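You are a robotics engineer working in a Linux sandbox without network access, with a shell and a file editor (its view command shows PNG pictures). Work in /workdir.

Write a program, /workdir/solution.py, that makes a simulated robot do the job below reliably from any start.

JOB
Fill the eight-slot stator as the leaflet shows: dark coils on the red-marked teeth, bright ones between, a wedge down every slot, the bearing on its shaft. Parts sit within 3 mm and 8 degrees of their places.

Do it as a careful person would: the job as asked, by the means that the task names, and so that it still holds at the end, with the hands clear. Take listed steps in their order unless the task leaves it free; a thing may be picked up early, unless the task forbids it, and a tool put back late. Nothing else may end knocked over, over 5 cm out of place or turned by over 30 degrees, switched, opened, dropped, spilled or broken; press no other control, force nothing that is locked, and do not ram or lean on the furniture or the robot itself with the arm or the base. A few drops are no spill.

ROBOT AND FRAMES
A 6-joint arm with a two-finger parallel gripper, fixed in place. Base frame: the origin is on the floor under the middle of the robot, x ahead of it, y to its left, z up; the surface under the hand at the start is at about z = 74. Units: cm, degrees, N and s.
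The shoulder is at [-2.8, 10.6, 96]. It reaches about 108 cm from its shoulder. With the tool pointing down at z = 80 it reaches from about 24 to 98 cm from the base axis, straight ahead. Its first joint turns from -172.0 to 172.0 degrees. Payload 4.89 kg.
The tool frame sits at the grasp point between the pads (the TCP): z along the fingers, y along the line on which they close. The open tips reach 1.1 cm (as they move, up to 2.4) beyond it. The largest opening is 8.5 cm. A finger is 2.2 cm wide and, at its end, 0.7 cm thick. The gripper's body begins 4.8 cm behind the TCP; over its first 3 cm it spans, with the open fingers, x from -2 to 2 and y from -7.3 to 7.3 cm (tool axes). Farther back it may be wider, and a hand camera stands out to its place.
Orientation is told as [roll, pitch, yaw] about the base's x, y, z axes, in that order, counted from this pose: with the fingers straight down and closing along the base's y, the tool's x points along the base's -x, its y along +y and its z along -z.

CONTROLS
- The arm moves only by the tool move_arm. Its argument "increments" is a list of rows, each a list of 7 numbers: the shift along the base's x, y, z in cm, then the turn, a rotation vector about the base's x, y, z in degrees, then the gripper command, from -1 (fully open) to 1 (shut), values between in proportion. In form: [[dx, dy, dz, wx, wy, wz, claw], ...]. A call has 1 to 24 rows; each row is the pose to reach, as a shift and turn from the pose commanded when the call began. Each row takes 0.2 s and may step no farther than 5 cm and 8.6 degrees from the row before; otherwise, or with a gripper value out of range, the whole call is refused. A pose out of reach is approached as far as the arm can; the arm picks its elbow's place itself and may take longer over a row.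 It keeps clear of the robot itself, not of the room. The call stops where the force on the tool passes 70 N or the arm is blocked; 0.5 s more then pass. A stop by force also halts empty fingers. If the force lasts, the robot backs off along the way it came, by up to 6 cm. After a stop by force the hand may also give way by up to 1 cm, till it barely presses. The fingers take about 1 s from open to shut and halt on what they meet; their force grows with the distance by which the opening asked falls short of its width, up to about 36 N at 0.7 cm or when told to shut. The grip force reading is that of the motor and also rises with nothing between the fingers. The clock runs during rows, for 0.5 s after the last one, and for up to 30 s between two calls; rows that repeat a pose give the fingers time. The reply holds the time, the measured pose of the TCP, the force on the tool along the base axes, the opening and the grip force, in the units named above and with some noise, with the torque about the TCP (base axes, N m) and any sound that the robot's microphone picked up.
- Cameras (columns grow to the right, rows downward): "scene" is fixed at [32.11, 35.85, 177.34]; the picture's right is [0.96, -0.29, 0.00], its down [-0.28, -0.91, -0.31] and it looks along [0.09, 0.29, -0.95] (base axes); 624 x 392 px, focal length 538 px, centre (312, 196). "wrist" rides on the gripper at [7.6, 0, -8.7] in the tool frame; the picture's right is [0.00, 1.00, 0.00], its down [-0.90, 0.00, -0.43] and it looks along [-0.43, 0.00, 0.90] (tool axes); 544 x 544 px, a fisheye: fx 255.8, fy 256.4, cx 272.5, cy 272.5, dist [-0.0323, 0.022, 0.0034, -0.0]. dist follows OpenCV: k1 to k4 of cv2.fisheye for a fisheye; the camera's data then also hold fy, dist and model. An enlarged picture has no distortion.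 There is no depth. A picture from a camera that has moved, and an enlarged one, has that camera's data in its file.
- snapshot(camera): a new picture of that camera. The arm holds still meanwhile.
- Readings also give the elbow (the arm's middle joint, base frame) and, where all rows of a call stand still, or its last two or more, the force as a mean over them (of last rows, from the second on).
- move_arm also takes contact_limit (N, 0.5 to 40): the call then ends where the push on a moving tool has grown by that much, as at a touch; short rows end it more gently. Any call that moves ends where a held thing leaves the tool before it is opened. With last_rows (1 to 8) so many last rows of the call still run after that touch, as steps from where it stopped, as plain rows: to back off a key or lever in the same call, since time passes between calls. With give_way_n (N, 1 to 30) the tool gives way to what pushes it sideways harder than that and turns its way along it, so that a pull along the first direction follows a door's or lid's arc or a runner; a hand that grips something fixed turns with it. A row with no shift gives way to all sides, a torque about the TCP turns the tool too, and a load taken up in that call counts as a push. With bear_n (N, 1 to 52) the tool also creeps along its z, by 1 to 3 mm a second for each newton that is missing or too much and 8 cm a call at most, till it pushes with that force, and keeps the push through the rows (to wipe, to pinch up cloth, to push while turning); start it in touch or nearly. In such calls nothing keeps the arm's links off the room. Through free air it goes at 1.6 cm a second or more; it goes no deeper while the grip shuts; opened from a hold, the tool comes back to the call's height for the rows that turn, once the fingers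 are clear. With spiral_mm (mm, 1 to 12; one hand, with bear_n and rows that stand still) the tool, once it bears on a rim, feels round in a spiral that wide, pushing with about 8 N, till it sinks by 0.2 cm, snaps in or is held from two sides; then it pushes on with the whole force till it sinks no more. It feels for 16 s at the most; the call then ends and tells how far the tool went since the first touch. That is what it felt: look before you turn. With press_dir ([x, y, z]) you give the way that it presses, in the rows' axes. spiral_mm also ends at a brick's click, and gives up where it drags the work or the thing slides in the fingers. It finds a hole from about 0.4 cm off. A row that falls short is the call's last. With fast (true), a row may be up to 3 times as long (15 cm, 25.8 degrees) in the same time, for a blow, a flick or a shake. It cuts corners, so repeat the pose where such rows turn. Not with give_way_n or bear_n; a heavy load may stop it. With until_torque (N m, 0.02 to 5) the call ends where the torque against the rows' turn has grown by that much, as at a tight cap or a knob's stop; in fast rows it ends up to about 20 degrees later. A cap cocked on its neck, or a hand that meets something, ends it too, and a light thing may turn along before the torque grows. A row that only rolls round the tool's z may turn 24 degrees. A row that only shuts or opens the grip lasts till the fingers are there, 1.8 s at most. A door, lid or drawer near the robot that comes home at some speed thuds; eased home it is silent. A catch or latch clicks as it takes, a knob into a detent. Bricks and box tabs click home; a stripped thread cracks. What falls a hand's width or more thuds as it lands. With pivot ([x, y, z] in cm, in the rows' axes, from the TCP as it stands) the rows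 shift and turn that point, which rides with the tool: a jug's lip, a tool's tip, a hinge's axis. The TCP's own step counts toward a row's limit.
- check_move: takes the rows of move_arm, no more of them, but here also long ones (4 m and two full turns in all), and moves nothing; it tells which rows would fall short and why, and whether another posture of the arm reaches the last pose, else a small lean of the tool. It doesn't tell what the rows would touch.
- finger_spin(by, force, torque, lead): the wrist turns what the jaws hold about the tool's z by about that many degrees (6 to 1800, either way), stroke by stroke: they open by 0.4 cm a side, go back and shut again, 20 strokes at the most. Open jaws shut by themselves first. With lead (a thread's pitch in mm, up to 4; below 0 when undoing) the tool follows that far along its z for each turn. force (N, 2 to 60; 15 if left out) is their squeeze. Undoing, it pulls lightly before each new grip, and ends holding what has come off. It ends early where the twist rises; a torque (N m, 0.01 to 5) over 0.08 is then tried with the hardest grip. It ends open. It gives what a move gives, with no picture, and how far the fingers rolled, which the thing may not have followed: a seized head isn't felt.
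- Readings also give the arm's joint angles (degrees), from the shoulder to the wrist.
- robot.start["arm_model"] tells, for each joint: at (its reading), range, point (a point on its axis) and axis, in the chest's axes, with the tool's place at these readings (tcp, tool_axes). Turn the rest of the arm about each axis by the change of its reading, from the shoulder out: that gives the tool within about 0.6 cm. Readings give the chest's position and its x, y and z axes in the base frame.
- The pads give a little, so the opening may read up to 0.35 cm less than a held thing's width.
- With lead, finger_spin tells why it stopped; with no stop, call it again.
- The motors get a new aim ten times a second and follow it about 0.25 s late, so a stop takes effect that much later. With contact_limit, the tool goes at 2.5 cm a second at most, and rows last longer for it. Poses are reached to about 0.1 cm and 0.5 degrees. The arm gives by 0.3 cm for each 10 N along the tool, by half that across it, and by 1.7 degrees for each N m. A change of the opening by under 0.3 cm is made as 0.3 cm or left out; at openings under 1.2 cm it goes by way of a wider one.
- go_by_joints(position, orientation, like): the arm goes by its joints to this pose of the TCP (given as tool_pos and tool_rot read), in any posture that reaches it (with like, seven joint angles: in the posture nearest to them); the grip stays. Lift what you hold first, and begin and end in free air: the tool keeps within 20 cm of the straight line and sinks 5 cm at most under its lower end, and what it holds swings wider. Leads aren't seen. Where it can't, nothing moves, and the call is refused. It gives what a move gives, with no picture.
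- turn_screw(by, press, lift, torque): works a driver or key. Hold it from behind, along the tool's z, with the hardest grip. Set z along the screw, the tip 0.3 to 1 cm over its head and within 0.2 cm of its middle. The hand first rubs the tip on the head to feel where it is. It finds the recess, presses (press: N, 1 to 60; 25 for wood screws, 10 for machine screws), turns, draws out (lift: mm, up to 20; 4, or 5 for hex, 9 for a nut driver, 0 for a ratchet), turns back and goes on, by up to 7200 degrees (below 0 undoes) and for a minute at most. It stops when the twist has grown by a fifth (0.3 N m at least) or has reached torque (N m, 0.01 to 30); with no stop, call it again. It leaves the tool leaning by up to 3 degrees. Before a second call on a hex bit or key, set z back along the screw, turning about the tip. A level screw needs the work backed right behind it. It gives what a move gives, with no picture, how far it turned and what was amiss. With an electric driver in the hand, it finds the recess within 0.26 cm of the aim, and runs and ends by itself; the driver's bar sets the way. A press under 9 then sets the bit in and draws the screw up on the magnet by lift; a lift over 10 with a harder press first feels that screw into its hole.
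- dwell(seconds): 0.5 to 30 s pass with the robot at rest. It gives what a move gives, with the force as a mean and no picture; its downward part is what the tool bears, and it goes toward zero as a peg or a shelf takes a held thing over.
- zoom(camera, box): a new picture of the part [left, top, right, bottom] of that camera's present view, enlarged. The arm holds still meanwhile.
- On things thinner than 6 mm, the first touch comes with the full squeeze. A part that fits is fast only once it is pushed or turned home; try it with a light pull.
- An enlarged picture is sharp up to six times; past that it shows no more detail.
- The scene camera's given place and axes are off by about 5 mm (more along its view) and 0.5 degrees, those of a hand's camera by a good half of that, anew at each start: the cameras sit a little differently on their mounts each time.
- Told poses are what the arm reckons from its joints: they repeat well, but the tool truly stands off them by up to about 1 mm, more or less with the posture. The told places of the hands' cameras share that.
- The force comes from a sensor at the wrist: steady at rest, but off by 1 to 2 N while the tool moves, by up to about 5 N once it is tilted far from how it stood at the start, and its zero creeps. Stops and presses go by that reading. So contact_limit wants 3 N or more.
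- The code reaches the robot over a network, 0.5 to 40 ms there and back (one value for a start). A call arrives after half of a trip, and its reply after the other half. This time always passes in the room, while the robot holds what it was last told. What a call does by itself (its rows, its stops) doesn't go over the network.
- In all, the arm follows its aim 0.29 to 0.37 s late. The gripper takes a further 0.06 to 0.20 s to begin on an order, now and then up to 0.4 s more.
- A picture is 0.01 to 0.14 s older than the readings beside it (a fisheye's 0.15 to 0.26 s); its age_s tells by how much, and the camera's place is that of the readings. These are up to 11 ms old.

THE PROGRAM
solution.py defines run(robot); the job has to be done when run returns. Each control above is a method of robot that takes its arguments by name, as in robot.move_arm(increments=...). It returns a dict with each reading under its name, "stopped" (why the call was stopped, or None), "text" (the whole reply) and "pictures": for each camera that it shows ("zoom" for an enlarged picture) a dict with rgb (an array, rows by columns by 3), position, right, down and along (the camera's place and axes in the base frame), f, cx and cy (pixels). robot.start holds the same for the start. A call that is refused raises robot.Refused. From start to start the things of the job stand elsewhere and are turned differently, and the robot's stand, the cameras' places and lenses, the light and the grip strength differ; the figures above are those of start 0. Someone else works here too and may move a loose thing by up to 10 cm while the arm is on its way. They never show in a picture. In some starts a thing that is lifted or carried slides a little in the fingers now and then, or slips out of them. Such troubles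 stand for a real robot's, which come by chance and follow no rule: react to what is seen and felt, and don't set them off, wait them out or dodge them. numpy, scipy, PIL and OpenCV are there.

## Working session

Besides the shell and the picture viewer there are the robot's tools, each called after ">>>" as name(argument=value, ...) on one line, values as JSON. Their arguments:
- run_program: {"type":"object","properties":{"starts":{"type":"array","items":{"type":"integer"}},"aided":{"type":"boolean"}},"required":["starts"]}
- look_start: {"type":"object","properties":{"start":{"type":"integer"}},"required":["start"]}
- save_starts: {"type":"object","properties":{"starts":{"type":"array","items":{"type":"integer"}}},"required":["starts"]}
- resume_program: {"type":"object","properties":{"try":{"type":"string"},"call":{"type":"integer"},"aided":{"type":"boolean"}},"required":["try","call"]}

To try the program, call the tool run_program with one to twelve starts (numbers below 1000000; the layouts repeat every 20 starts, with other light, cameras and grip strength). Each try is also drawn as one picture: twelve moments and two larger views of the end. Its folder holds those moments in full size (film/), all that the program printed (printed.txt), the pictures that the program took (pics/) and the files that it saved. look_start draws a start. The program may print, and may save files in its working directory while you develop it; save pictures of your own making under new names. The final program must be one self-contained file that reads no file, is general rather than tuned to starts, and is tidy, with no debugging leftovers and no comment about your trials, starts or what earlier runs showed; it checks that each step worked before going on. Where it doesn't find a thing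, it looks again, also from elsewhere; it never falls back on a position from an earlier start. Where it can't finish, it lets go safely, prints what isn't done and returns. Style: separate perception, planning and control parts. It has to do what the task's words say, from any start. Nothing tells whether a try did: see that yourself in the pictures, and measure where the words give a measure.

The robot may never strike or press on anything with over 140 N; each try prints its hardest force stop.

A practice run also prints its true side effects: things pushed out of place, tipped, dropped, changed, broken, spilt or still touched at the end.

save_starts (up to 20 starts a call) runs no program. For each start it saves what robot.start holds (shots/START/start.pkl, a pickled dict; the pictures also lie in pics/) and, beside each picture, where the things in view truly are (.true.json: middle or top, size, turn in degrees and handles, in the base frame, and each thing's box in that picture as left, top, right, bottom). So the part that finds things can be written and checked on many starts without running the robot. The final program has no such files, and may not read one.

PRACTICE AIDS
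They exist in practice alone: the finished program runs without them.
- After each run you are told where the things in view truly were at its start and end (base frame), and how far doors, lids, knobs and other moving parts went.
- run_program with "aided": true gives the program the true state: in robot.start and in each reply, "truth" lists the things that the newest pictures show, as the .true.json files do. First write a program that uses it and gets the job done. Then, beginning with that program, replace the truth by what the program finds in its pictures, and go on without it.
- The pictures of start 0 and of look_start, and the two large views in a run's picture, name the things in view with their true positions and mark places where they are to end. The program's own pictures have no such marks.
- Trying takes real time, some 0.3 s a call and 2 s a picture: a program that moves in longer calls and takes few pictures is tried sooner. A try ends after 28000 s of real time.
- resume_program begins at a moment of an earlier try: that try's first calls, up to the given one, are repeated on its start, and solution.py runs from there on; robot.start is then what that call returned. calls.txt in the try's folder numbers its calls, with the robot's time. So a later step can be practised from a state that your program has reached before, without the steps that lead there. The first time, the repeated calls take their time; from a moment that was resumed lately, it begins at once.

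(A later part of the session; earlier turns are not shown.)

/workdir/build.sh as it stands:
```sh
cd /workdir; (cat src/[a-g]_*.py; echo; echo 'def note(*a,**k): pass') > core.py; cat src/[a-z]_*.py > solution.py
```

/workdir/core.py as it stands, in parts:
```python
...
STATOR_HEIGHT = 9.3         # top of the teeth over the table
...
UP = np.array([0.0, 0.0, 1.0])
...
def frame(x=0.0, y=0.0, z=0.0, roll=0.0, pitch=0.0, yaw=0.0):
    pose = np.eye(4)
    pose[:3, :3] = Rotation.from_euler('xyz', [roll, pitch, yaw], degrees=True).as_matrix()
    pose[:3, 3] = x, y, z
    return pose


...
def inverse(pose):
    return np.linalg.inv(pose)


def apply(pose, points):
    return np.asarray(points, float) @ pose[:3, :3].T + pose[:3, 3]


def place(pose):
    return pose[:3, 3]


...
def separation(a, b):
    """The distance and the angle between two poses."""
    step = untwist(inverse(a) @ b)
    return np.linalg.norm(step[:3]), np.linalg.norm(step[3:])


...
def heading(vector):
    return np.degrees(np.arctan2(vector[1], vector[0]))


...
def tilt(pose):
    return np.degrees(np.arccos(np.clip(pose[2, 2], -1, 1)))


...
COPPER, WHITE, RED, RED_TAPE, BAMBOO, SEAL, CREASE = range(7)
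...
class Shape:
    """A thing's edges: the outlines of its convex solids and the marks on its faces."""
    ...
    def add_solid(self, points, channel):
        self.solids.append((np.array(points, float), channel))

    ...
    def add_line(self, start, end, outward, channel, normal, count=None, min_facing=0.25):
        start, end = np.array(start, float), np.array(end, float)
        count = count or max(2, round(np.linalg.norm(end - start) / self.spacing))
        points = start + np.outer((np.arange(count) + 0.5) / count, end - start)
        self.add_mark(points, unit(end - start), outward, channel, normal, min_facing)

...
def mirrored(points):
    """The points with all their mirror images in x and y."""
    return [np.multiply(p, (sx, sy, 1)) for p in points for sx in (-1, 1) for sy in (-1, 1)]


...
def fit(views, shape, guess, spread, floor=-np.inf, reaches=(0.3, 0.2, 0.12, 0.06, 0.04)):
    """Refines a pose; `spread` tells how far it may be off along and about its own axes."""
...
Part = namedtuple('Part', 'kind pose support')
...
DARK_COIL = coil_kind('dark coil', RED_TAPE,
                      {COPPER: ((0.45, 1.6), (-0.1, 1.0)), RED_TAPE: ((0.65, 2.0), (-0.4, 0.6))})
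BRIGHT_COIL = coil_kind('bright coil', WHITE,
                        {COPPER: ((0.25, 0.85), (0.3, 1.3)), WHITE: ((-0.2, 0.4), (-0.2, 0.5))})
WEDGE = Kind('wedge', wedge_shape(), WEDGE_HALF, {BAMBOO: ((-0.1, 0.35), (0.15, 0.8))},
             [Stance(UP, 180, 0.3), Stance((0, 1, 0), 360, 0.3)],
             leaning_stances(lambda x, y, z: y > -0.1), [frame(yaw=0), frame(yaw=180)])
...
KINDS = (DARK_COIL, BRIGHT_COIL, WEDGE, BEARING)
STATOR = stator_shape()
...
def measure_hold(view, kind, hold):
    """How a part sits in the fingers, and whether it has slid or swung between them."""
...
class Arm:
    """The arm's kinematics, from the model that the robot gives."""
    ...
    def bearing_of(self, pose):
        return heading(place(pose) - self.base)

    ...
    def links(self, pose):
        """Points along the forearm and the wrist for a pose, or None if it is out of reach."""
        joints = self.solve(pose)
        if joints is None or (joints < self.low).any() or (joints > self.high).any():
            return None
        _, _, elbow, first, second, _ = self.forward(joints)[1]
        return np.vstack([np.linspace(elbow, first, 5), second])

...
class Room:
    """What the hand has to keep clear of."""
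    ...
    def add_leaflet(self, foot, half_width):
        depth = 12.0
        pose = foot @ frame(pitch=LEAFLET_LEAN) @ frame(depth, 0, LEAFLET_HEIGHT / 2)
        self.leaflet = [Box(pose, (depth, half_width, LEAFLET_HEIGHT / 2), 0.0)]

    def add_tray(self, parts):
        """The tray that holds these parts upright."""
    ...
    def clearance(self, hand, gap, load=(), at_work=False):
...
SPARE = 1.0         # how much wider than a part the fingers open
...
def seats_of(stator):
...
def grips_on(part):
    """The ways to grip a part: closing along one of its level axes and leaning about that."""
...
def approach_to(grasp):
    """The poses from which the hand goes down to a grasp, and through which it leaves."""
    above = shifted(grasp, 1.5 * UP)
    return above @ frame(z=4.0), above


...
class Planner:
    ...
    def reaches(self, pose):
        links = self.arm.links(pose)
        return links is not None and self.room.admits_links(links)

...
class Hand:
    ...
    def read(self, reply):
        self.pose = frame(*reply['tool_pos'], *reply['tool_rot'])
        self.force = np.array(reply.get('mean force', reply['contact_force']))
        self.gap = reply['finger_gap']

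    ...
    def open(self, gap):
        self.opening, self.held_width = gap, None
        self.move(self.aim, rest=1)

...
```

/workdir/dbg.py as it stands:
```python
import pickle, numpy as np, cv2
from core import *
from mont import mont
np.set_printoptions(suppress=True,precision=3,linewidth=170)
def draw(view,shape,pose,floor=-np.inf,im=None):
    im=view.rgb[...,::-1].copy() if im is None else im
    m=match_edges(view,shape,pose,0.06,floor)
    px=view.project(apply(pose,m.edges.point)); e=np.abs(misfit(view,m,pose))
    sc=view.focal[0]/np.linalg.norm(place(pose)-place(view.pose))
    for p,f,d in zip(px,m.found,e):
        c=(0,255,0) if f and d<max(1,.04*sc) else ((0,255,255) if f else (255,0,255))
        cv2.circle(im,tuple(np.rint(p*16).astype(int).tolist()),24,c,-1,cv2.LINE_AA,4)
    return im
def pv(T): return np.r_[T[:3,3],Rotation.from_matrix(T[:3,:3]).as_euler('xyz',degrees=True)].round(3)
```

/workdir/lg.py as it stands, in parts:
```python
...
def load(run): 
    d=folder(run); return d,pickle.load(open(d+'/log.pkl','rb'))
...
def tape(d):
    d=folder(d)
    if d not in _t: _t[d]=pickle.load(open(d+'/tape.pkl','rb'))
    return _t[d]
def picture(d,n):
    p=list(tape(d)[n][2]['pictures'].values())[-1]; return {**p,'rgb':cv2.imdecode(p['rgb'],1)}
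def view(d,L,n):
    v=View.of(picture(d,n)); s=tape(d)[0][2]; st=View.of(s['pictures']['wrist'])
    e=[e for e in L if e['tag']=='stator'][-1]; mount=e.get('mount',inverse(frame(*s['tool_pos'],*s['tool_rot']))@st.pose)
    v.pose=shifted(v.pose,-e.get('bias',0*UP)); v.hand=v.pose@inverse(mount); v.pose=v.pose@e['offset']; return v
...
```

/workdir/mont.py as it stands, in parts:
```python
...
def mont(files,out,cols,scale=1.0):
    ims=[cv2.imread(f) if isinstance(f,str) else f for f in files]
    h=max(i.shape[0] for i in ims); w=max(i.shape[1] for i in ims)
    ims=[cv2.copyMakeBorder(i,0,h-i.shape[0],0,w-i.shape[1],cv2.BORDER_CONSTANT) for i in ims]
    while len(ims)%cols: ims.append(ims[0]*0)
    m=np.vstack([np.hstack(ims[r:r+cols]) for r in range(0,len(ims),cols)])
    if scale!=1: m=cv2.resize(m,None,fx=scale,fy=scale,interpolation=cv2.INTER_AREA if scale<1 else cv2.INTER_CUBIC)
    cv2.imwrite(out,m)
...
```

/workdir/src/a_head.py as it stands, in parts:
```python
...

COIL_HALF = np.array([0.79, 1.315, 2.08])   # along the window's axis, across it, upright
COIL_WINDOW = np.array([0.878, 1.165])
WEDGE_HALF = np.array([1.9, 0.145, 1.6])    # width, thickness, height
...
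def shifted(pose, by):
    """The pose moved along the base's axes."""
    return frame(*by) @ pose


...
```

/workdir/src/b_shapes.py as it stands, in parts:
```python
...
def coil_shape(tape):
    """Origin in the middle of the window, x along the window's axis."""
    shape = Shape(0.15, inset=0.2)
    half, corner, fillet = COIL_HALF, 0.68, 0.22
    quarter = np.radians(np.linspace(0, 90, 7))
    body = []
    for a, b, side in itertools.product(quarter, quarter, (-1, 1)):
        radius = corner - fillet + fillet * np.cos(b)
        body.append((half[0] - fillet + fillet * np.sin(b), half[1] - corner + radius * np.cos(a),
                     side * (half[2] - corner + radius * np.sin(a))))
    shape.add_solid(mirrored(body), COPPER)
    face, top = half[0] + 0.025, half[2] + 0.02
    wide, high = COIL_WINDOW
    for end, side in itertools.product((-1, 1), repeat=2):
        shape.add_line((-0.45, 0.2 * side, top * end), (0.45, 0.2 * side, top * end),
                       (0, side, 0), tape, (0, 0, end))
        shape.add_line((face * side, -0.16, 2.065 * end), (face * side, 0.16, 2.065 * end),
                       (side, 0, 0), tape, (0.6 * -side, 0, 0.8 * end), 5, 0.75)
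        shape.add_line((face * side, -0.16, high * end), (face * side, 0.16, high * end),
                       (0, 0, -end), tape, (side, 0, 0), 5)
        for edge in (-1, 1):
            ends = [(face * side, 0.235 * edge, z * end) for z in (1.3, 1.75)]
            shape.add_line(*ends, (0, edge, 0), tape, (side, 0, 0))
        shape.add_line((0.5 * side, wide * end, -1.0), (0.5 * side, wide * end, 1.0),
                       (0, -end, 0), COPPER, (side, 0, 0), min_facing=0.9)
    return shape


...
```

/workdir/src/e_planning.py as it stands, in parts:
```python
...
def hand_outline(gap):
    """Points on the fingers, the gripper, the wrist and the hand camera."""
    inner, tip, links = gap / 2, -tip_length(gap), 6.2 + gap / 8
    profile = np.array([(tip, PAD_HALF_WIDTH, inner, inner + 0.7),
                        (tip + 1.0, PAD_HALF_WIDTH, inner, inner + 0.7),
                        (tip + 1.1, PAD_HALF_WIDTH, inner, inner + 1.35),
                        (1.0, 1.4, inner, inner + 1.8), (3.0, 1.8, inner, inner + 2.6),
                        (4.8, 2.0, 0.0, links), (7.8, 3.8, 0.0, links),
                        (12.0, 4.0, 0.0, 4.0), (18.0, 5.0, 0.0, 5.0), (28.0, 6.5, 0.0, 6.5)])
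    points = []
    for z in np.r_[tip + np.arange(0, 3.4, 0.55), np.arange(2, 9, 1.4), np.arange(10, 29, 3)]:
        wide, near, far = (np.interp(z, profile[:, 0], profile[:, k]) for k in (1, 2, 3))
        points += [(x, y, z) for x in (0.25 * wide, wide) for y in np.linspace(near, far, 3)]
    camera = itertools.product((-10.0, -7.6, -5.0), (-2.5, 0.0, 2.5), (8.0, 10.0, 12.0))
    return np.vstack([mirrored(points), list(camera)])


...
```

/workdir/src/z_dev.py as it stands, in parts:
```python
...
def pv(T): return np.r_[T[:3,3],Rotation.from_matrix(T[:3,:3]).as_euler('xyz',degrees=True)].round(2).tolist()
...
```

View /workdir/pics/a.png

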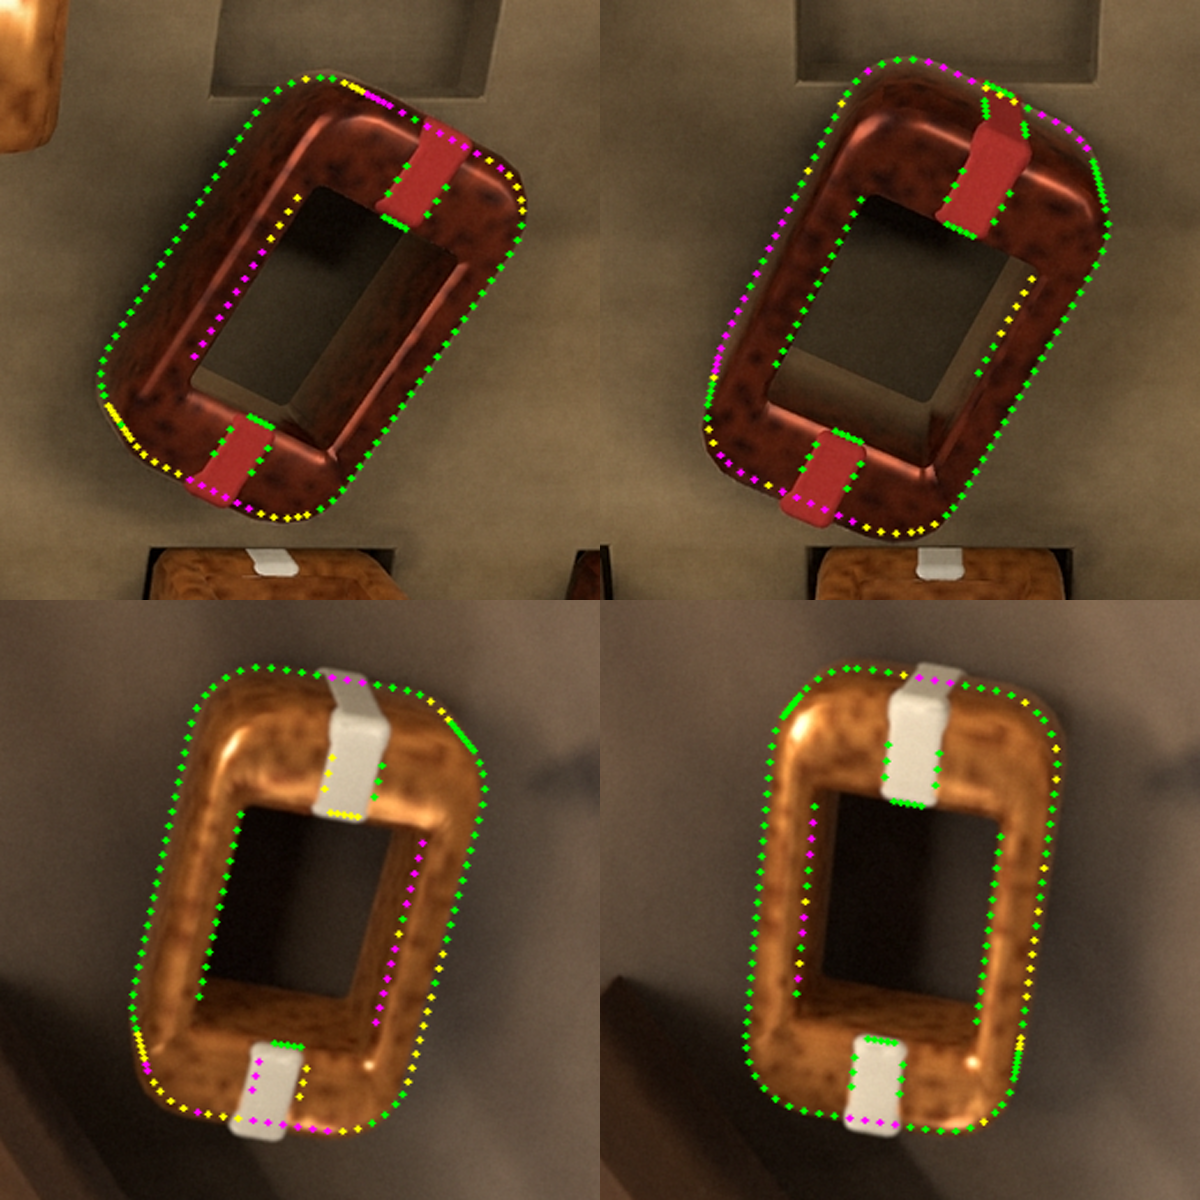

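```bash
cd /workdir && cat kit.py replay.py t7.py | head -120; cat > t16.py <<'EOF'
from lg import *
import collections
def world(run,upto=None):
    d,L=load(run); s=tape(run)[0][2]
    e=[e for e in L if e['tag']=='stator'][-1]; S=e['pose']
    arm=Arm(s); out=arm.bearing_of(S)
    bench=frame(*(place(S)-STATOR_HEIGHT*UP),yaw=out+(heading(S[:,0])-out+45)%90-45)
    room=Room(S,bench); sv=[e for e in L if e['tag']=='survey'][0]
    if sv['leaflet']: room.add_leaflet(*sv['leaflet'])
    K={k.name:k for k in KINDS}
    parts=[Part(K[n],p,s_) for n,p,s_ in sv['parts']]
    room.add_tray([p for p in parts if 'coil' in p.kind.name]); room.add_tray([p for p in parts if p.kind is WEDGE])
    return Planner(arm,room,place(e['mount'])),parts,L
if __name__=='__main__':
    P,parts,L=world('020_start13'); room=P.room
    room.parts=[p for p in parts if 'coil' not in p.kind.name]
    e=[e for e in L if e['tag']=='examine' and e['call']==459][0]
    part=Part(BRIGHT_COIL,e['found'][0][0],1)
    print(pv(inverse(room.bench)@part.pose), pv(inverse(room.bench)@room.leaflet[0].pose))
    for g in grips_on(part):
        ready,above=approach_to(g.pose); gap=g.width+SPARE
        ps=g.pose,above,ready
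        if g.axis==1 or abs(tilt(g.pose))<1: print(g.axis,pv(inverse(room.bench)@g.pose).round(0),[round(room.clearance(p,gap),2) for p in ps],[P.arm.links(p) is not None for p in ps],P.reaches(g.pose))
EOF
python3 t16.py
```

```text
import json,pickle,numpy as np
from devlib import rpy
def kit(s):
    th={}
    for c in ('scene','wrist'):
        for t in json.load(open(f'shots/{s%20}/pics/000_{c}.true.json'))['things']: th[(t['name'],tuple(t['centre']))]=t
    T=list(th.values()); co=[t for t in T if 'coil' in t['name']]
    c=np.mean([t['centre'] for t in co],0); yaw=co[0]['yaw']; K=rpy(0,0,yaw)
    S=c+K@[-2,-23.5,0]; S[2]=83.3
    return S,K,yaw
def start(s): return pickle.load(open(f'shots/{s}/start.pkl','rb'))
"""offline replay: from replay import *; job,err=replay(run,upto) -> ns holds the program's globals"""
import pickle,sys,traceback
class End(BaseException): pass
class Dead:
    class Refused(Exception): pass
    def __getattr__(s,n):
        def f(**k): raise End(n,k)
        return f
ns={'__name__':'sol'}
exec(open('solution.py').read(),ns)
def replay(run,upto=None,hook=None):
    tape=pickle.load(open(f'runs/{run}/tape.pkl','rb'))
    if hook: exec(open(hook).read(),ns)
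    job=ns['Job'](ns['Spy'](Dead(),tape,upto or len(tape)-1))
    try: job.do()
    except (End,Exception) as e: return job,e
    return job,None
from lg import *
from kit import kit,start
import time
for s in range(20):
    st=start(s); S,K,yaw=kit(s); stator=frame(*S,yaw=yaw); room=Room(stator,stator@frame(z=-9.3)); arm=Arm(st)
    room.add_leaflet(room.bench@frame(19),25)
    pl=Planner(arm,room,np.array([-7.6,0,8.6])); seats=seats_of(stator); t=time.time(); out=[]
    allp=[Part(DARK_COIL,stator@frame(u,v,-5.9),1) for u in (-1.5,5.5) for v in (16,21,26,31)]+[Part(WEDGE,stator@frame(u,-v,-6.5,yaw=90),1) for u in (-1.5,5.5) for v in (16,21,26,31)]+[Part(BEARING,stator@frame(15,-12.5,-7.5),1)]
    for i in (1,7,11,15,16):
        part=allp[i]; room.parts=allp[:i]+allp[i+1:]
        p=pl.next_move(part,[x for x in seats if x.kind is part.kind][2:3] or seats[-1:])
        out.append(p and (p.seat.name and p.seat.name[:2],round(tilt(p.grip.pose)),round(entry_depth(p)[0],1) if p.seat.name else 0))
    cal=[pl.reaches(pl.calibration_pose(a)) for a in Job.CALIBRATION]
    print(s,out,all(cal),round(time.time()-t,1))
[  8.089   4.488   0.902  57.822 -86.196  -8.83 ] [34.479  0.982 10.942 -0.    13.     3.906]
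1 [   8.    4.    3.   -3.    0. -131.] [np.float64(0.0), np.float64(0.32), np.float64(0.82)] [True, True, True] True
1 [   8.    5.    3.   -3.   -8. -131.] [np.float64(0.0), np.float64(1.21), np.float64(1.77)] [True, True, False] True
1 [   8.    4.    3.   -3.    8. -132.] [np.float64(0.0), np.float64(0.0), np.float64(0.0)] [True, True, True] True
1 [   9.    5.    3.   -3.  -16. -130.] [np.float64(0.07), np.float64(1.48), np.float64(2.32)] [False, False, False] False
1 [   8.    4.    3.   -3.   16. -132.] [np.float64(0.0), np.float64(0.0), np.float64(0.0)] [True, True, True] True
1 [   9.    5.    3.   -4.  -24. -130.] [np.float64(0.0), np.float64(0.0), np.float64(0.73)] [False, False, False] False
1 [   8.    4.    3.   -4.   24. -132.] [np.float64(0.0), np.float64(0.0), np.float64(0.0)] [True, True, True] True
1 [   9.    5.    3.   -4.  -30. -129.] [np.float64(0.0), np.float64(0.0), np.float64(0.0)] [False, False, False] False
1 [   8.    4.    3.   -4.   30. -133.] [np.float64(0.0), np.float64(0.0), np.float64(0.0)] [True, True, True] True
1 [   9.    5.    3.   -4.  -38. -129.] [np.float64(0.0), np.float64(0.0), np.float64(0.0)] [False, False, False] False
1 [   8.    4.    3.   -4.   38. -134.] [np.float64(0.0), np.float64(0.0), np.float64(0.0)] [True, True, True] True
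1 [   9.    5.    3.   -5.  -46. -128.] [np.float64(0.0), np.float64(0.0), np.float64(0.0)] [False, False, False] False
1 [   8.    4.    3.   -5.   46. -134.] [np.float64(0.0), np.float64(0.0), np.float64(0.0)] [True, True, True] True
1 [   9.    5.    3.   -5.  -54. -127.] [np.float64(-1.52), np.float64(-0.02), np.float64(0.0)] [False, False, False] False
1 [   7.    4.    3.   -5.   54. -135.] [np.float64(0.0), np.float64(0.0), np.float64(0.0)] [True, True, True] True
1 [ 8.  4.  3.  3. -0. 49.] [np.float64(0.0), np.float64(0.32), np.float64(0.82)] [True, True, True] True
1 [ 8.  4.  3.  3. -8. 48.] [np.float64(0.0), np.float64(0.0), np.float64(0.0)] [True, True, True] True
1 [ 8.  5.  3.  3.  8. 49.] [np.float64(0.0), np.float64(0.49), np.float64(1.77)] [True, True, False] True
1 [  8.   4.   3.   3. -16.  48.] [np.float64(0.0), np.float64(0.0), np.float64(0.0)] [True, True, True] True
1 [ 9.  5.  3.  3. 16. 50.] [np.float64(0.07), np.float64(1.48), np.float64(2.32)] [False, False, False] False
1 [  8.   4.   3.   4. -24.  48.] [np.float64(0.0), np.float64(0.0), np.float64(0.0)] [True, True, True] True
1 [ 9.  5.  3.  4. 24. 50.] [np.float64(0.0), np.float64(0.0), np.float64(0.73)] [False, False, False] False
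1 [  8.   4.   3.   4. -30.  47.] [np.float64(0.0), np.float64(0.0), np.float64(0.0)] [True, True, True] True
1 [ 9.  5.  3.  4. 30. 51.] [np.float64(0.0), np.float64(0.0), np.float64(0.0)] [False, False, False] False
1 [  8.   4.   3.   4. -38.  46.] [np.float64(0.0), np.float64(0.0), np.float64(0.0)] [True, True, True] True
1 [ 9.  5.  3.  4. 38. 51.] [np.float64(0.0), np.float64(0.0), np.float64(0.0)] [False, False, False] False
1 [  8.   4.   3.   5. -46.  46.] [np.float64(0.0), np.float64(0.0), np.float64(0.0)] [True, True, True] True
1 [ 9.  5.  3.  5. 46. 52.] [np.float64(0.0), np.float64(0.0), np.float64(0.0)] [False, False, False] False
1 [  7.   4.   3.   5. -54.  45.] [np.float64(-1.52), np.float64(-0.02), np.float64(0.0)] [True, True, True] True
1 [ 9.  5.  3.  5. 54. 53.] [np.float64(0.0), np.float64(0.0), np.float64(0.0)] [False, False, False] False
```

```bash
cd /workdir && python3 rep.py 020_start13 | head -1; for s in 5 18 12; do python3 rep.py 020_start$s stator examine enter refit plan press| grep -v '^da\|^br' | cut -c1-260; python3 rep.py 020_start$s refit | head -2 | cut -c1-200; done
```

```text
S 39.57 70.76 83.27 0.0 0.0 44.1 off [ 0.16  0.2   0.08  0.24 -0.8   0.43] err 0.44 [0.93 0.96 0.9  0.84 0.96 0.92]
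S 57.97 22.05 83.23 0.0 0.0 0.2 off [-0.02 -0.27  0.73 -0.13  0.18 -0.09] err 0.26 [0.93 0.94 0.91 0.86 0.98 0.94]
we c352 1.00 |slot 8 ax1 l0 |P9/0.00/0.53 |enter 1.88 False |refit -0.01 0.01 -0.0 s1.00 |P8/0.00/0.48 |enter 1.81 False |P4/0.00/0.08 |enter 1.41 |P0/0.00/-0.09 |P7/0.00/0.57
we c428 1.00 |slot 1 ax1 l0 |P4/0.00/0.11 |enter 1.54 |P0/0.00/-0.08 |P7/0.00/0.58
we c474 1.00 |slot 7 ax1 l0 |P9/0.00/0.33 |enter 1.77 |P7/0.00/1.59 |P10/0.03/1.47 |P0/0.00/-0.08 |P11/0.08/0.45
we c546 1.00 |slot 2 ax1 l0 |P5/0.03/0.11 |enter 1.44 |P-0/0.00/-0.04 |P7/0.00/0.56
we c591 1.00 |slot 4 ax1 l0 |P7/0.00/0.71 |enter 2.11 False |refit -0.07 -0.00 -0.2 s0.88 |P2/0.00/0.08 |enter 1.48 |P0/0.00/-0.03 |P7/0.00/0.56
we c653 1.00 |slot 5 ax1 l0 |P1/0.00/0.11 |enter 1.45 |P-0/0.00/0.04 |P7/0.00/0.57
we c699 1.00 |slot 6 ax1 l0 |P1/0.00/0.10 |enter 1.48 |P-0/0.00/0.05 |P5/0.00/0.59
we c744 1.00 |slot 3 ax1 l0 |P3/0.06/0.11 |enter 1.45 |P0/0.00/0.01 |P7/0.00/0.57
be c789 1.00 |the shaft ax1 l0 |P7/0.00/4.18 |enter 3.68 False |refit -0.09 0.05 -1.3 s0.80 |P4/0.03/0.29 |enter -0.21 |refit 0.01 0.02 -0.0 s0.78
 |refit 0.10 -0.02 0.1 s1.00 |refit -0.01 0.01 -0.0 s1.00 |refit -0.07 -0.00 -0.2 s0.88 |refit -0.09 0.05 -1.3 s0.80 |refit 0.01 0.02 -0.0 s0.78
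S 29.05 67.17 83.32 0.0 0.0 45.3 off [ 0.02  0.06  0.23 -0.06  0.41 -0.17] err 0.23 [0.92 0.96 0.92 0.9  0.97 0.93]
we c355 1.00 |slot 1 ax1 l0 |P0/0.00/0.00 |enter 1.43 |P0/0.00/0.05 |P6/0.00/0.51
we c403 1.00 |slot 8 ax1 l0 |P4/0.00/0.22 |enter 1.59 |P0/0.00/0.08 |P6/0.00/0.51
we c450 1.00 |slot 2 ax1 l0 |P3/0.05/0.33 |enter 1.63 |P0/0.00/0.11 |P6/0.00/0.51
we c498 1.00 |slot 7 ax1 l0 |P-1/0.03/0.12 |enter 1.54 |P0/0.00/0.14 |P5/0.00/0.52
we c545 1.00 |slot 5 ax1 l0 |P-1/0.00/0.14 |enter 1.53 |P0/0.00/0.12 |P7/0.00/0.51
we c594 1.00 |slot 4 ax1 l0 |P1/0.05/0.24 |enter 1.61 |P-1/0.00/0.14 |P7/0.00/0.49
we c642 1.00 |slot 3 ax1 l0 |P8/0.00/0.76 |enter 2.17 False |refit -0.01 0.03 1.2 s0.87 |P-0/0.00/0.15 |enter 1.58 |P0/0.00/0.20 |P7/0.00/0.49
we c707 1.00 |slot 6 ax1 l0 |P0/0.00/0.21 |enter 1.52 |P0/0.00/0.17 |P5/0.00/0.52
be c755 1.00 |the shaft ax1 l1 |P2/0.03/0.33 |enter -0.17 |refit 0.03 -0.01 0.0 s0.81
 |refit 0.03 0.03 0.5 s1.00 |refit -0.01 0.03 1.2 s0.87 |refit 0.03 -0.01 0.0 s0.81
S 57.97 12.03 83.29 0.0 0.0 -0.2 off [-0.04 -0.19 -0.22 -0.08  0.15  0.15] err 0.29 [0.91 0.93 0.88 0.86 0.95 0.92]
we c352 1.00 |slot 1 ax1 l0 |P1/0.00/-0.03 |enter 1.32 |P-0/0.00/-0.15 |P5/0.00/0.49
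we c396 1.00 |slot 8 ax1 l0 |P2/0.00/0.02 |enter 1.41 |P0/0.00/-0.06 |P5/0.00/0.50
we c440 1.00 |slot 2 ax1 l0 |P-0/0.00/-0.00 |enter 1.36 |P0/0.00/0.00 |P7/0.00/0.49
we c485 1.00 |slot 7 ax1 l0 |P-0/0.00/-0.03 |enter 1.30 |P-0/0.00/0.00 |P5/0.00/0.49
we c530 1.00 |slot 4 ax1 l0 |P0/0.00/0.02 |enter 1.41 |P-0/0.00/0.05 |P7/0.00/0.51
we c576 1.00 |slot 5 ax1 l0 |P1/0.00/0.13 |enter 1.48 |P-0/0.00/0.09 |P7/0.00/0.49
we c622 1.00 |slot 3 ax1 l0 |P0/0.00/0.14 |enter 1.53 |P0/0.00/0.11 |P7/0.00/0.49
we c670 1.00 |slot 6 ax1 l0 |P-0/0.00/0.14 |enter 1.62 |P0/0.00/0.16 |P7/0.00/0.50
be c716 1.00 |the shaft ax1 l1 |P5/0.05/0.44 |enter -0.06 |refit 0.01 -0.02 -0.2 s0.81
 |refit 0.01 -0.01 -0.2 s1.00 |refit 0.01 -0.02 -0.2 s0.81
```

```bash
cd /workdir && for r in runs/0{16,19,20}_start*; do python3 rep.py $r stator 2>/dev/null| head -1 | cut -c1-100 | sed "s|^|$(basename $r) |"; done; cat > t17.py <<'EOF'
from lg import *
for run in ['020_start7','020_start5','020_start18','020_start12']:
    d,L=load(run); S=[e for e in L if e['tag']=='stator'][-1]['pose']; S0=S
    print(run); loc=None; T=tape(run)
    for e in L:
        if e['tag']=='plan' and e['plan']: seatname=e['plan'][3]; loc=None
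        if e['tag']=='refit' and e['s']:
            dd,a=separation(np.eye(4),e['off'])
            if dd>0.1 or a>1: S=S@e['off']
        if e['tag']=='held': hold=e['found']; kind=e['kind']
        if e['tag']=='stays':
            v=view(d,L,e['call']); loc=fit([v],STATOR if kind!='wedge' else STATOR,S,(0.2,0.2,1e-3,1e-3,1e-3,1.5),reaches=(0.25,0.15,0.08,0.05))
        if e['tag']=='enter' and kind=='wedge':
            H=frame(*e['reply']['tool_pos'],*e['reply']['tool_rot'])
            # pose at the start of the press
            k=e['call']
            while len(T[k][1].get('increments',[0]))==1 and T[k][0]=='move_arm' and T[k][2]['tool_pos'][2]<H[2,3]+(2.4-e['out']): k-=1
            r=T[k][2]; H=frame(*r['tool_pos'],*r['tool_rot'])
            foot=apply(H@hold,(0,0,-1.6)); out=[]
            for st in (S,loc.pose):
                seat=[s for s in seats_of(st) if s.name==seatname][0]
                o=foot-place(seat.pose); out+=[o@seat.outward,o@np.cross(UP,seat.outward)]
            print(' ',seatname,e['call'],'ok  ' if e['ok'] else 'FAIL',f"{e['out']:.2f}",np.round(out,2),f'{loc.support:.2f}',pv(inverse(S0)@loc.pose)[[0,1,5]].round(2))
EOF
python3 t17.py
```

```text
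016_start0 S 46.74 56.51 83.23 0.0 0.0 45.2 off [ 0.08  0.26  0.1   0.07  0.05 -0.26] err 0.26 [0.88 0.96 0.9  
016_start13 S 39.50 70.74 83.26 0.0 0.0 44.2 off [ 0.16  0.19  0.09  0.23 -0.73  0.3 ] err 0.46 [0.93 0.96 0.9  
016_start7 S 39.72 63.56 83.29 0.0 0.0 45.5 off [-0.16 -0.14 -0.2   0.24  0.52 -0.37] err 0.29 [0.92 0.96 0.9  
019_start0 S 46.73 56.57 83.23 0.0 0.0 45.1 off [ 0.09  0.26  0.1   0.09  0.01 -0.22] err 0.21 [0.87 0.96 0.91 
019_start12 S 57.98 12.02 83.28 0.0 0.0 -0.1 off [-0.08 -0.18 -0.22 -0.06  0.27  0.1 ] err 0.25 [0.91 0.93 0.88 
019_start13 S 39.56 70.76 83.26 0.0 0.0 43.9 off [ 0.16  0.18  0.09  0.22 -0.85  0.57] err 0.45 [0.93 0.96 0.89 
019_start18 S 29.05 67.17 83.31 0.0 0.0 45.1 off [ 0.01  0.06  0.24 -0.07  0.35  0.05] err 0.25 [0.92 0.97 0.91 
019_start5 S 57.97 22.04 83.25 0.0 0.0 -0.1 off [ 0.03 -0.27  0.71 -0.15 -0.02  0.1 ] err 0.32 [0.92 0.95 0.91 
019_start7 S 39.67 63.60 83.31 0.0 0.0 45.5 off [-0.12 -0.15 -0.22  0.19  0.42 -0.34] err 0.33 [0.92 0.96 0.91 
020_start0 S 46.73 56.57 83.23 0.0 0.0 45.2 off [ 0.08  0.27  0.1   0.09  0.05 -0.26] err 0.17 [0.88 0.96 0.9  
020_start12 S 57.97 12.03 83.29 0.0 0.0 -0.2 off [-0.04 -0.19 -0.22 -0.08  0.15  0.15] err 0.29 [0.91 0.93 0.88 
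020_start13 S 39.57 70.76 83.27 0.0 0.0 44.1 off [ 0.16  0.2   0.08  0.24 -0.8   0.43] err 0.44 [0.93 0.96 0.9  
020_start18 S 29.05 67.17 83.32 0.0 0.0 45.3 off [ 0.02  0.06  0.23 -0.06  0.41 -0.17] err 0.23 [0.92 0.96 0.92 
020_start5 S 57.97 22.05 83.23 0.0 0.0 0.2 off [-0.02 -0.27  0.73 -0.13  0.18 -0.09] err 0.26 [0.93 0.94 0.91 0
020_start7 S 39.67 63.60 83.28 0.0 0.0 45.4 off [-0.14 -0.16 -0.2   0.21  0.44 -0.28] err 0.32 [0.91 0.96 0.9  
020_start7
  slot 1 422 FAIL 2.07 [-0.03 -0.07 -0.15 -0.1 ] 0.50 [0.12 0.01 0.76]
  slot 1 440 ok   1.45 [ 0.04 -0.03 -0.07 -0.06] 0.50 [0.12 0.01 0.76]
  slot 8 485 ok   1.43 [-0.01 -0.09 -0.11 -0.15] 0.56 [ 0.1  -0.03  0.49]
  slot 2 553 ok   1.48 [-0.04 -0.01 -0.12  0.03] 0.58 [0.11 0.05 0.49]
  slot 7 598 ok   1.44 [ 0.03 -0.05 -0.06 -0.12] 0.49 [ 0.06 -0.06  0.48]
  slot 4 665 ok   1.67 [0.   0.05 0.   0.05] 0.57 [0.02 0.05 0.5 ]
  slot 5 711 ok   1.46 [-0.01  0.09  0.    0.02] 0.45 [0.01 0.   0.7 ]
  slot 3 755 FAIL 1.98 [-0.1   0.08 -0.15  0.09] 0.47 [0.02 0.07 0.44]
  slot 3 773 ok   1.63 [-0.01  0.07 -0.07  0.07] 0.47 [0.02 0.07 0.44]
  slot 6 844 FAIL 2.02 [ 0.09  0.02  0.15 -0.  ] 0.46 [-0.01  0.06  0.5 ]
  slot 6 861 FAIL 2.04 [0.17 0.03 0.22 0.01] 0.46 [-0.01  0.06  0.5 ]
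  slot 6 875 FAIL 1.87 [0.05 0.06 0.11 0.04] 0.43 [-0.01  0.07  0.59]
  slot 6 888 FAIL 2.04 [ 0.25 -0.01  0.3  -0.06] 0.43 [-0.01  0.06  0.86]
  slot 6 902 ok   1.50 [-0.08  0.04 -0.03 -0.02] 0.44 [-0.01  0.06  0.9 ]
020_start5
  slot 8 371 FAIL 1.88 [ 0.1  -0.06  0.14  0.02] 0.47 [ 0.04 -0.09  0.15]
  slot 8 388 FAIL 1.81 [ 0.2  -0.01  0.24  0.07] 0.47 [ 0.04 -0.09  0.15]
  slot 8 403 ok   1.41 [-0.01 -0.07  0.04  0.  ] 0.48 [ 0.03 -0.07  0.17]
  slot 1 448 ok   1.54 [ 0.05 -0.11  0.01 -0.15] 0.47 [0.12 0.03 0.17]
  slot 7 493 ok   1.77 [0.08 0.09 0.1  0.18] 0.55 [ 0.02 -0.04  0.15]
  slot 2 566 ok   1.44 [ 0.02 -0.11 -0.01 -0.23] 0.55 [0.06 0.03 0.67]
  slot 4 609 FAIL 2.11 [-0.09  0.03 -0.14  0.01] 0.56 [ 0.04 -0.04 -0.05]
  slot 4 627 ok   1.48 [-0.01  0.03 -0.07  0.01] 0.56 [ 0.04 -0.04 -0.05]
  slot 5 673 ok   1.45 [-0.05  0.09 -0.08  0.21] 0.49 [ 0.05  0.04 -0.32]
  slot 6 719 ok   1.48 [ 0.03  0.16 -0.02  0.2 ] 0.50 [ 0.06 -0.06 -0.03]
  slot 3 764 ok   1.45 [-0.08 -0.1  -0.14 -0.15] 0.44 [0.04 0.01 0.15]
020_start18
  slot 1 376 ok   1.43 [ 0.02 -0.02 -0.06 -0.07] 0.51 [0.06 0.04 0.43]
  slot 8 423 ok   1.59 [ 0.03  0.01  0.05 -0.02] 0.48 [-0.02  0.01  0.34]
  slot 2 470 ok   1.63 [-0.   -0.   -0.01  0.02] 0.47 [ 0.03 -0.01  0.1 ]
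  slot 7 518 ok   1.54 [0.02 0.06 0.08 0.07] 0.58 [-0.02  0.06 -0.1 ]
  slot 5 565 ok   1.53 [-0.02  0.04  0.07  0.1 ] 0.58 [ 0.05  0.09 -0.06]
  slot 4 614 ok   1.61 [-0.   -0.04 -0.07 -0.09] 0.58 [-0.03  0.08  1.2 ]
  slot 3 661 FAIL 2.17 [-0.04 -0.07 -0.12 -0.12] 0.52 [0.02 0.09 1.2 ]
  slot 3 679 ok   1.58 [ 0.12 -0.06  0.09 -0.01] 0.52 [0.02 0.09 1.2 ]
  slot 6 727 ok   1.52 [-0.05  0.01 -0.11 -0.  ] 0.51 [-0.02 -0.02  1.09]
020_start12
  slot 1 372 ok   1.32 [0.02 0.02 0.   0.01] 0.49 [ 0.    0.03 -0.18]
  slot 8 416 ok   1.41 [-0.04 -0.01 -0.06  0.01] 0.53 [ 0.02 -0.01 -0.23]
  slot 2 460 ok   1.36 [-0.05  0.02 -0.04  0.04] 0.56 [-0.01 -0.01 -0.22]
  slot 7 505 ok   1.30 [ 0.04 -0.04 -0.01 -0.01] 0.58 [ 0.01 -0.05 -0.21]
  slot 4 550 ok   1.41 [-0.05  0.03 -0.03  0.04] 0.44 [ 0.02 -0.01 -0.14]
  slot 5 596 ok   1.48 [ 0.01 -0.04  0.01 -0.04] 0.50 [-0.   -0.02 -0.21]
  slot 3 642 ok   1.53 [ 0.   -0.03  0.03 -0.05] 0.47 [-0.03 -0.04 -0.31]
  slot 6 689 ok   1.62 [ 0.03 -0.03  0.02 -0.02] 0.46 [ 0.02 -0.02 -0.28]
```

```bash
cd /workdir && cat > t18.py <<'EOF'
from lg import *
import core
def shape2(tape,L=2.08,corner=0.68,fillet=0.22,top=2.1,face=0.815,tw=0.235,high=1.165,near=0.55,far=0.7,wide=0.878,W=1.315,D=0.79,tl=2.065,tw2=0.2):
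    shape = Shape(0.15, inset=0.2); half=(D,W,L)
    quarter = np.radians(np.linspace(0, 90, 7)); body = []
    for a, b, side in itertools.product(quarter, quarter, (-1, 1)):
        radius = corner - fillet + fillet * np.cos(b)
        body.append((half[0] - fillet + fillet * np.sin(b), half[1] - corner + radius * np.cos(a), side * (half[2] - corner + radius * np.sin(a))))
    shape.add_solid(mirrored(body), COPPER)
    for end, side in itertools.product((-1, 1), repeat=2):
        shape.add_line((-0.45, tw2 * side, top * end), (0.45, tw2 * side, top * end), (0, side, 0), tape, (0, 0, end))
        shape.add_line((face * side, -0.16, tl * end), (face * side, 0.16, tl * end), (side, 0, 0), tape, (0.6 * -side, 0, 0.8 * end), 5, 0.75)
        shape.add_line((face * side, -0.16, high * end), (face * side, 0.16, high * end), (0, 0, -end), tape, (side, 0, 0), 5)
        for edge in (-1, 1):
            ends = [(face * side, tw * edge, z * end) for z in (1.3, 1.75)]
            shape.add_line(*ends, (0, edge, 0), tape, (side, 0, 0))
            x=(near if edge>0 else -far)*side
            shape.add_line((x, wide * end, -0.8), (x, wide * end, 0.8), (0, -end, 0), COPPER, (0.93*side, 0.37*end*edge, 0), min_facing=0.9)
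    return shape
data=[]
for run in ['019_start18','020_start0','020_start13','020_start7','020_start5']:
    d,L=load(run); n=collections.Counter() if 0 else {'up':0,'lie':0,'hold':0}
    for e in L:
        if e['tag']=='examine' and 'coil' in e['kind'] and e['found']:
            p=e['found'][0][0]; k='up' if abs(p[2,2])>0.9 else 'lie'; n[k]+=1
            if n[k]<=(2 if k=='up' else 3): data.append((k,RED_TAPE if 'dark' in e['kind'] else WHITE,[view(d,L,c) for c in e['pics'][-2:]],p))
        if e['tag']=='held' and 'coil' in e['kind']:
            n['hold']+=1
            if n['hold'] in (1,6): v=view(d,L,e['call']); data.append(('hold',RED_TAPE if 'dark' in e['kind'] else WHITE,[v],v.hand@e['found']))
def score(shapes):
    out={'up':[],'lie':[],'hold':[]}
    for k,t,vs,p in data:
        fl=p[2,3]-1.1 if k=='up' else -np.inf
        out[k].append(fit(vs,shapes[t],p,(0.2,0.2,0.2,2,2,2),fl,(0.15,0.08,0.04)).support)
    return {k:np.mean(v) for k,v in out.items()},out
def sc(P):
    s,_=score({t:shape2(t,**P) for t in (RED_TAPE,WHITE)}); return s
if __name__=='__main__':
    print(len(data),score({RED_TAPE:DARK_COIL.shape,WHITE:BRIGHT_COIL.shape})[0])
    P=dict(L=2.08,top=2.1,tl=2.065,high=1.165,corner=0.68,fillet=0.22,face=0.815,near=0.55,far=0.7,wide=0.878,W=1.315,D=0.79,tw=0.235,tw2=0.2)
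    tot=lambda s:s['up']+1.5*s['lie']+s['hold']
    best=sc(P); print(best)
    moves=[(('L','top','tl'),0.04),(('L',),0.03),(('top','tl'),0.03),(('high',),0.03),(('corner',),0.08),(('fillet',),0.06),(('face',),0.03),(('near',),0.1),(('far',),0.1),(('wide',),0.02),(('W',),0.015),(('D',),0.02),(('tl',),0.04)]
    for it in range(2):
        for keys,st in moves:
            for sg in (1,-1):
                imp=False
                while True:
                    Q={**P,**{k:P[k]+sg*st for k in keys}}; s=sc(Q)
                    if tot(s)>tot(best)+0.004: P,best,imp=Q,s,True
                    else: break
                if imp: break
        print({k:round(v,3) for k,v in P.items()},best,flush=True)
EOF
time python3 t18.py
```

```text
29 {'up': np.float64(0.8710921235928042), 'lie': np.float64(0.6637720869302932), 'hold': np.float64(0.8395235201240059)}
{'up': np.float64(0.8710921235927322), 'lie': np.float64(0.6788574546472813), 'hold': np.float64(0.8395235201238272)}
{'L': 2.16, 'top': 2.18, 'tl': 2.145, 'high': 1.165, 'corner': 0.68, 'fillet': 0.28, 'face': 0.785, 'near': 0.65, 'far': 0.7, 'wide': 0.858, 'W': 1.315, 'D': 0.79, 'tw': 0.235, 'tw2': 0.2} {'up': np.float64(0.883397153428054), 'lie': np.float64(0.8711007397579142), 'hold': np.float64(0.8242893017977612)}
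{'L': 2.16, 'top': 2.21, 'tl': 2.175, 'high': 1.165, 'corner': 0.68, 'fillet': 0.28, 'face': 0.785, 'near': 0.65, 'far': 0.7, 'wide': 0.858, 'W': 1.315, 'D': 0.81, 'tw': 0.235, 'tw2': 0.2} {'up': np.float64(0.8815822942963196), 'lie': np.float64(0.8647279874336317), 'hold': np.float64(0.847683977197123)}
real	1m26.519s
user	1m26.026s
sys	0m0.291s
```

```bash
cd /workdir && cp -r src bak/src_v3 && cat > ed.py <<'EOF'
def sub(path, old, new):
    path='src/'+path; s=open(path).read(); assert s.count(old)==1,(path,old,s.count(old)); open(path,'w').write(s.replace(old,new))
EOF
python3 - <<'EOF'
from ed import sub
sub('a_head.py',"COIL_HALF = np.array([0.79, 1.315, 2.08])","COIL_HALF = np.array([0.79, 1.315, 2.16])")
sub('a_head.py',"COIL_WINDOW = np.array([0.878, 1.165])","COIL_WINDOW = np.array([0.86, 1.165])")
sub('b_shapes.py',"half, corner, fillet = COIL_HALF, 0.68, 0.22","half, corner, fillet = COIL_HALF, 0.68, 0.27")
sub('b_shapes.py',"face, top = half[0] + 0.025, half[2] + 0.02","face, top = half[0] + 0.01, half[2] + 0.04")
sub('b_shapes.py',"""        shape.add_line((face * side, -0.16, 2.065 * end), (face * side, 0.16, 2.065 * end),
                       (side, 0, 0), tape, (0.6 * -side, 0, 0.8 * end), 5, 0.75)""","""        shape.add_line(*[(face * side, y, half[2] * end) for y in (-0.16, 0.16)],
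                       (side, 0, 0), tape, (0.6 * -side, 0, 0.8 * end), 5, 0.75)""")
sub('b_shapes.py',"""        shape.add_line((0.5 * side, wide * end, -1.0), (0.5 * side, wide * end, 1.0),
                       (0, -end, 0), COPPER, (side, 0, 0), min_facing=0.9)
""","""            # The window is bounded by the near or the far rim of each wall.
            ends = [(0.67 * side * edge, wide * end, z) for z in (-0.8, 0.8)]
            shape.add_line(*ends, (0, -end, 0), COPPER, (0.93 * side, 0.37 * end * edge, 0),
                           min_facing=0.9)
""")
sub('e_planning.py',"(4.8, 2.0, 0.0, links), (7.8, 3.8, 0.0, links),","(4.8, 2.0, 0.0, links), (7.7, 2.0, 0.0, links), (7.8, 3.8, 0.0, links),")
sub('e_planning.py',"np.arange(2, 9, 1.4), np.arange(10, 29, 3)]","np.arange(2.2, 9, 1.4), np.arange(10, 29, 3)]")
EOF
sh build.sh; cat > t19.py <<'EOF'
from lg import *
for run in ['020_start7','020_start5','020_start13']:
    d,L=load(run); a=[];b=[]
    K={k.name:k for k in KINDS}
    for e in L:
        if e['tag']=='examine' and 'coil' in e['kind'] and e['found'] and abs(e['found'][0][0][2,2])>0.9:
            p=e['found'][0][0]; f=fit([view(d,L,c) for c in e['pics'][-2:]],K[e['kind']].shape,p,(0.3,0.3,0.3,.3,.3,3),p[2,3]-1.1); a.append((p[2,3],f.pose[2,3],f.support))
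        if e['tag']=='held' and 'coil' in e['kind'] and not e['slid']:
            v=view(d,L,e['call']); h,s=measure_hold(v,K[e['kind']],shifted(e['hold'],-0.05*UP)); b.append(np.r_[place(e['found'])-place(e['hold']),place(h)-place(e['hold']),s])
    print(run,np.mean(a,0),np.std(a,0),np.mean(b,0),np.std(b,0))
d,L=load('020_start7')
ims=[]
sv=[e for e in L if e['tag']=='survey'][0]; print(sv['pics'])
for n in sv['pics'][1:3]+[801,803]: ims.append(cv2.resize(picture(d,n)['rgb'][...,::-1],(544,544)))
mont(ims,'pics/a.png',2)
S=[e for e in L if e['tag']=='stator'][-1]['pose']
print([(pv(inverse(S)@p)[:2].round(0).tolist(),round(s,2)) for n,p,s in sv['parts'] if n=='wedge'])
EOF
python3 t19.py
```

```text
020_start7 [77.271 77.194  0.904] [0.371 0.364 0.032] [ 0.003  0.044 -0.034  0.02   0.042 -0.078  0.   ] [0.032 0.002 0.028 0.044 0.006 0.059 0.   ]
020_start5 [77.328 77.266  0.891] [0.043 0.043 0.019] [-0.034  0.015 -0.058 -0.035  0.015 -0.094  0.   ] [0.049 0.005 0.046 0.038 0.005 0.046 0.   ]
020_start13 [77.395 77.311  0.862] [0.067 0.065 0.077] [-0.117 -0.072 -0.048 -0.109 -0.075 -0.088  0.   ] [0.057 0.006 0.021 0.073 0.007 0.045 0.   ]
[14, 16, 18, 20, 22, 24, 26]
[([5.0, -21.0], np.float64(1.0)), ([5.0, -31.0], np.float64(0.99)), ([6.0, -16.0], np.float64(0.99)), ([5.0, -26.0], np.float64(0.96)), ([-1.0, -16.0], np.float64(0.9)), ([-2.0, -21.0], np.float64(0.85)), ([-2.0, -26.0], np.float64(0.83))]
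```

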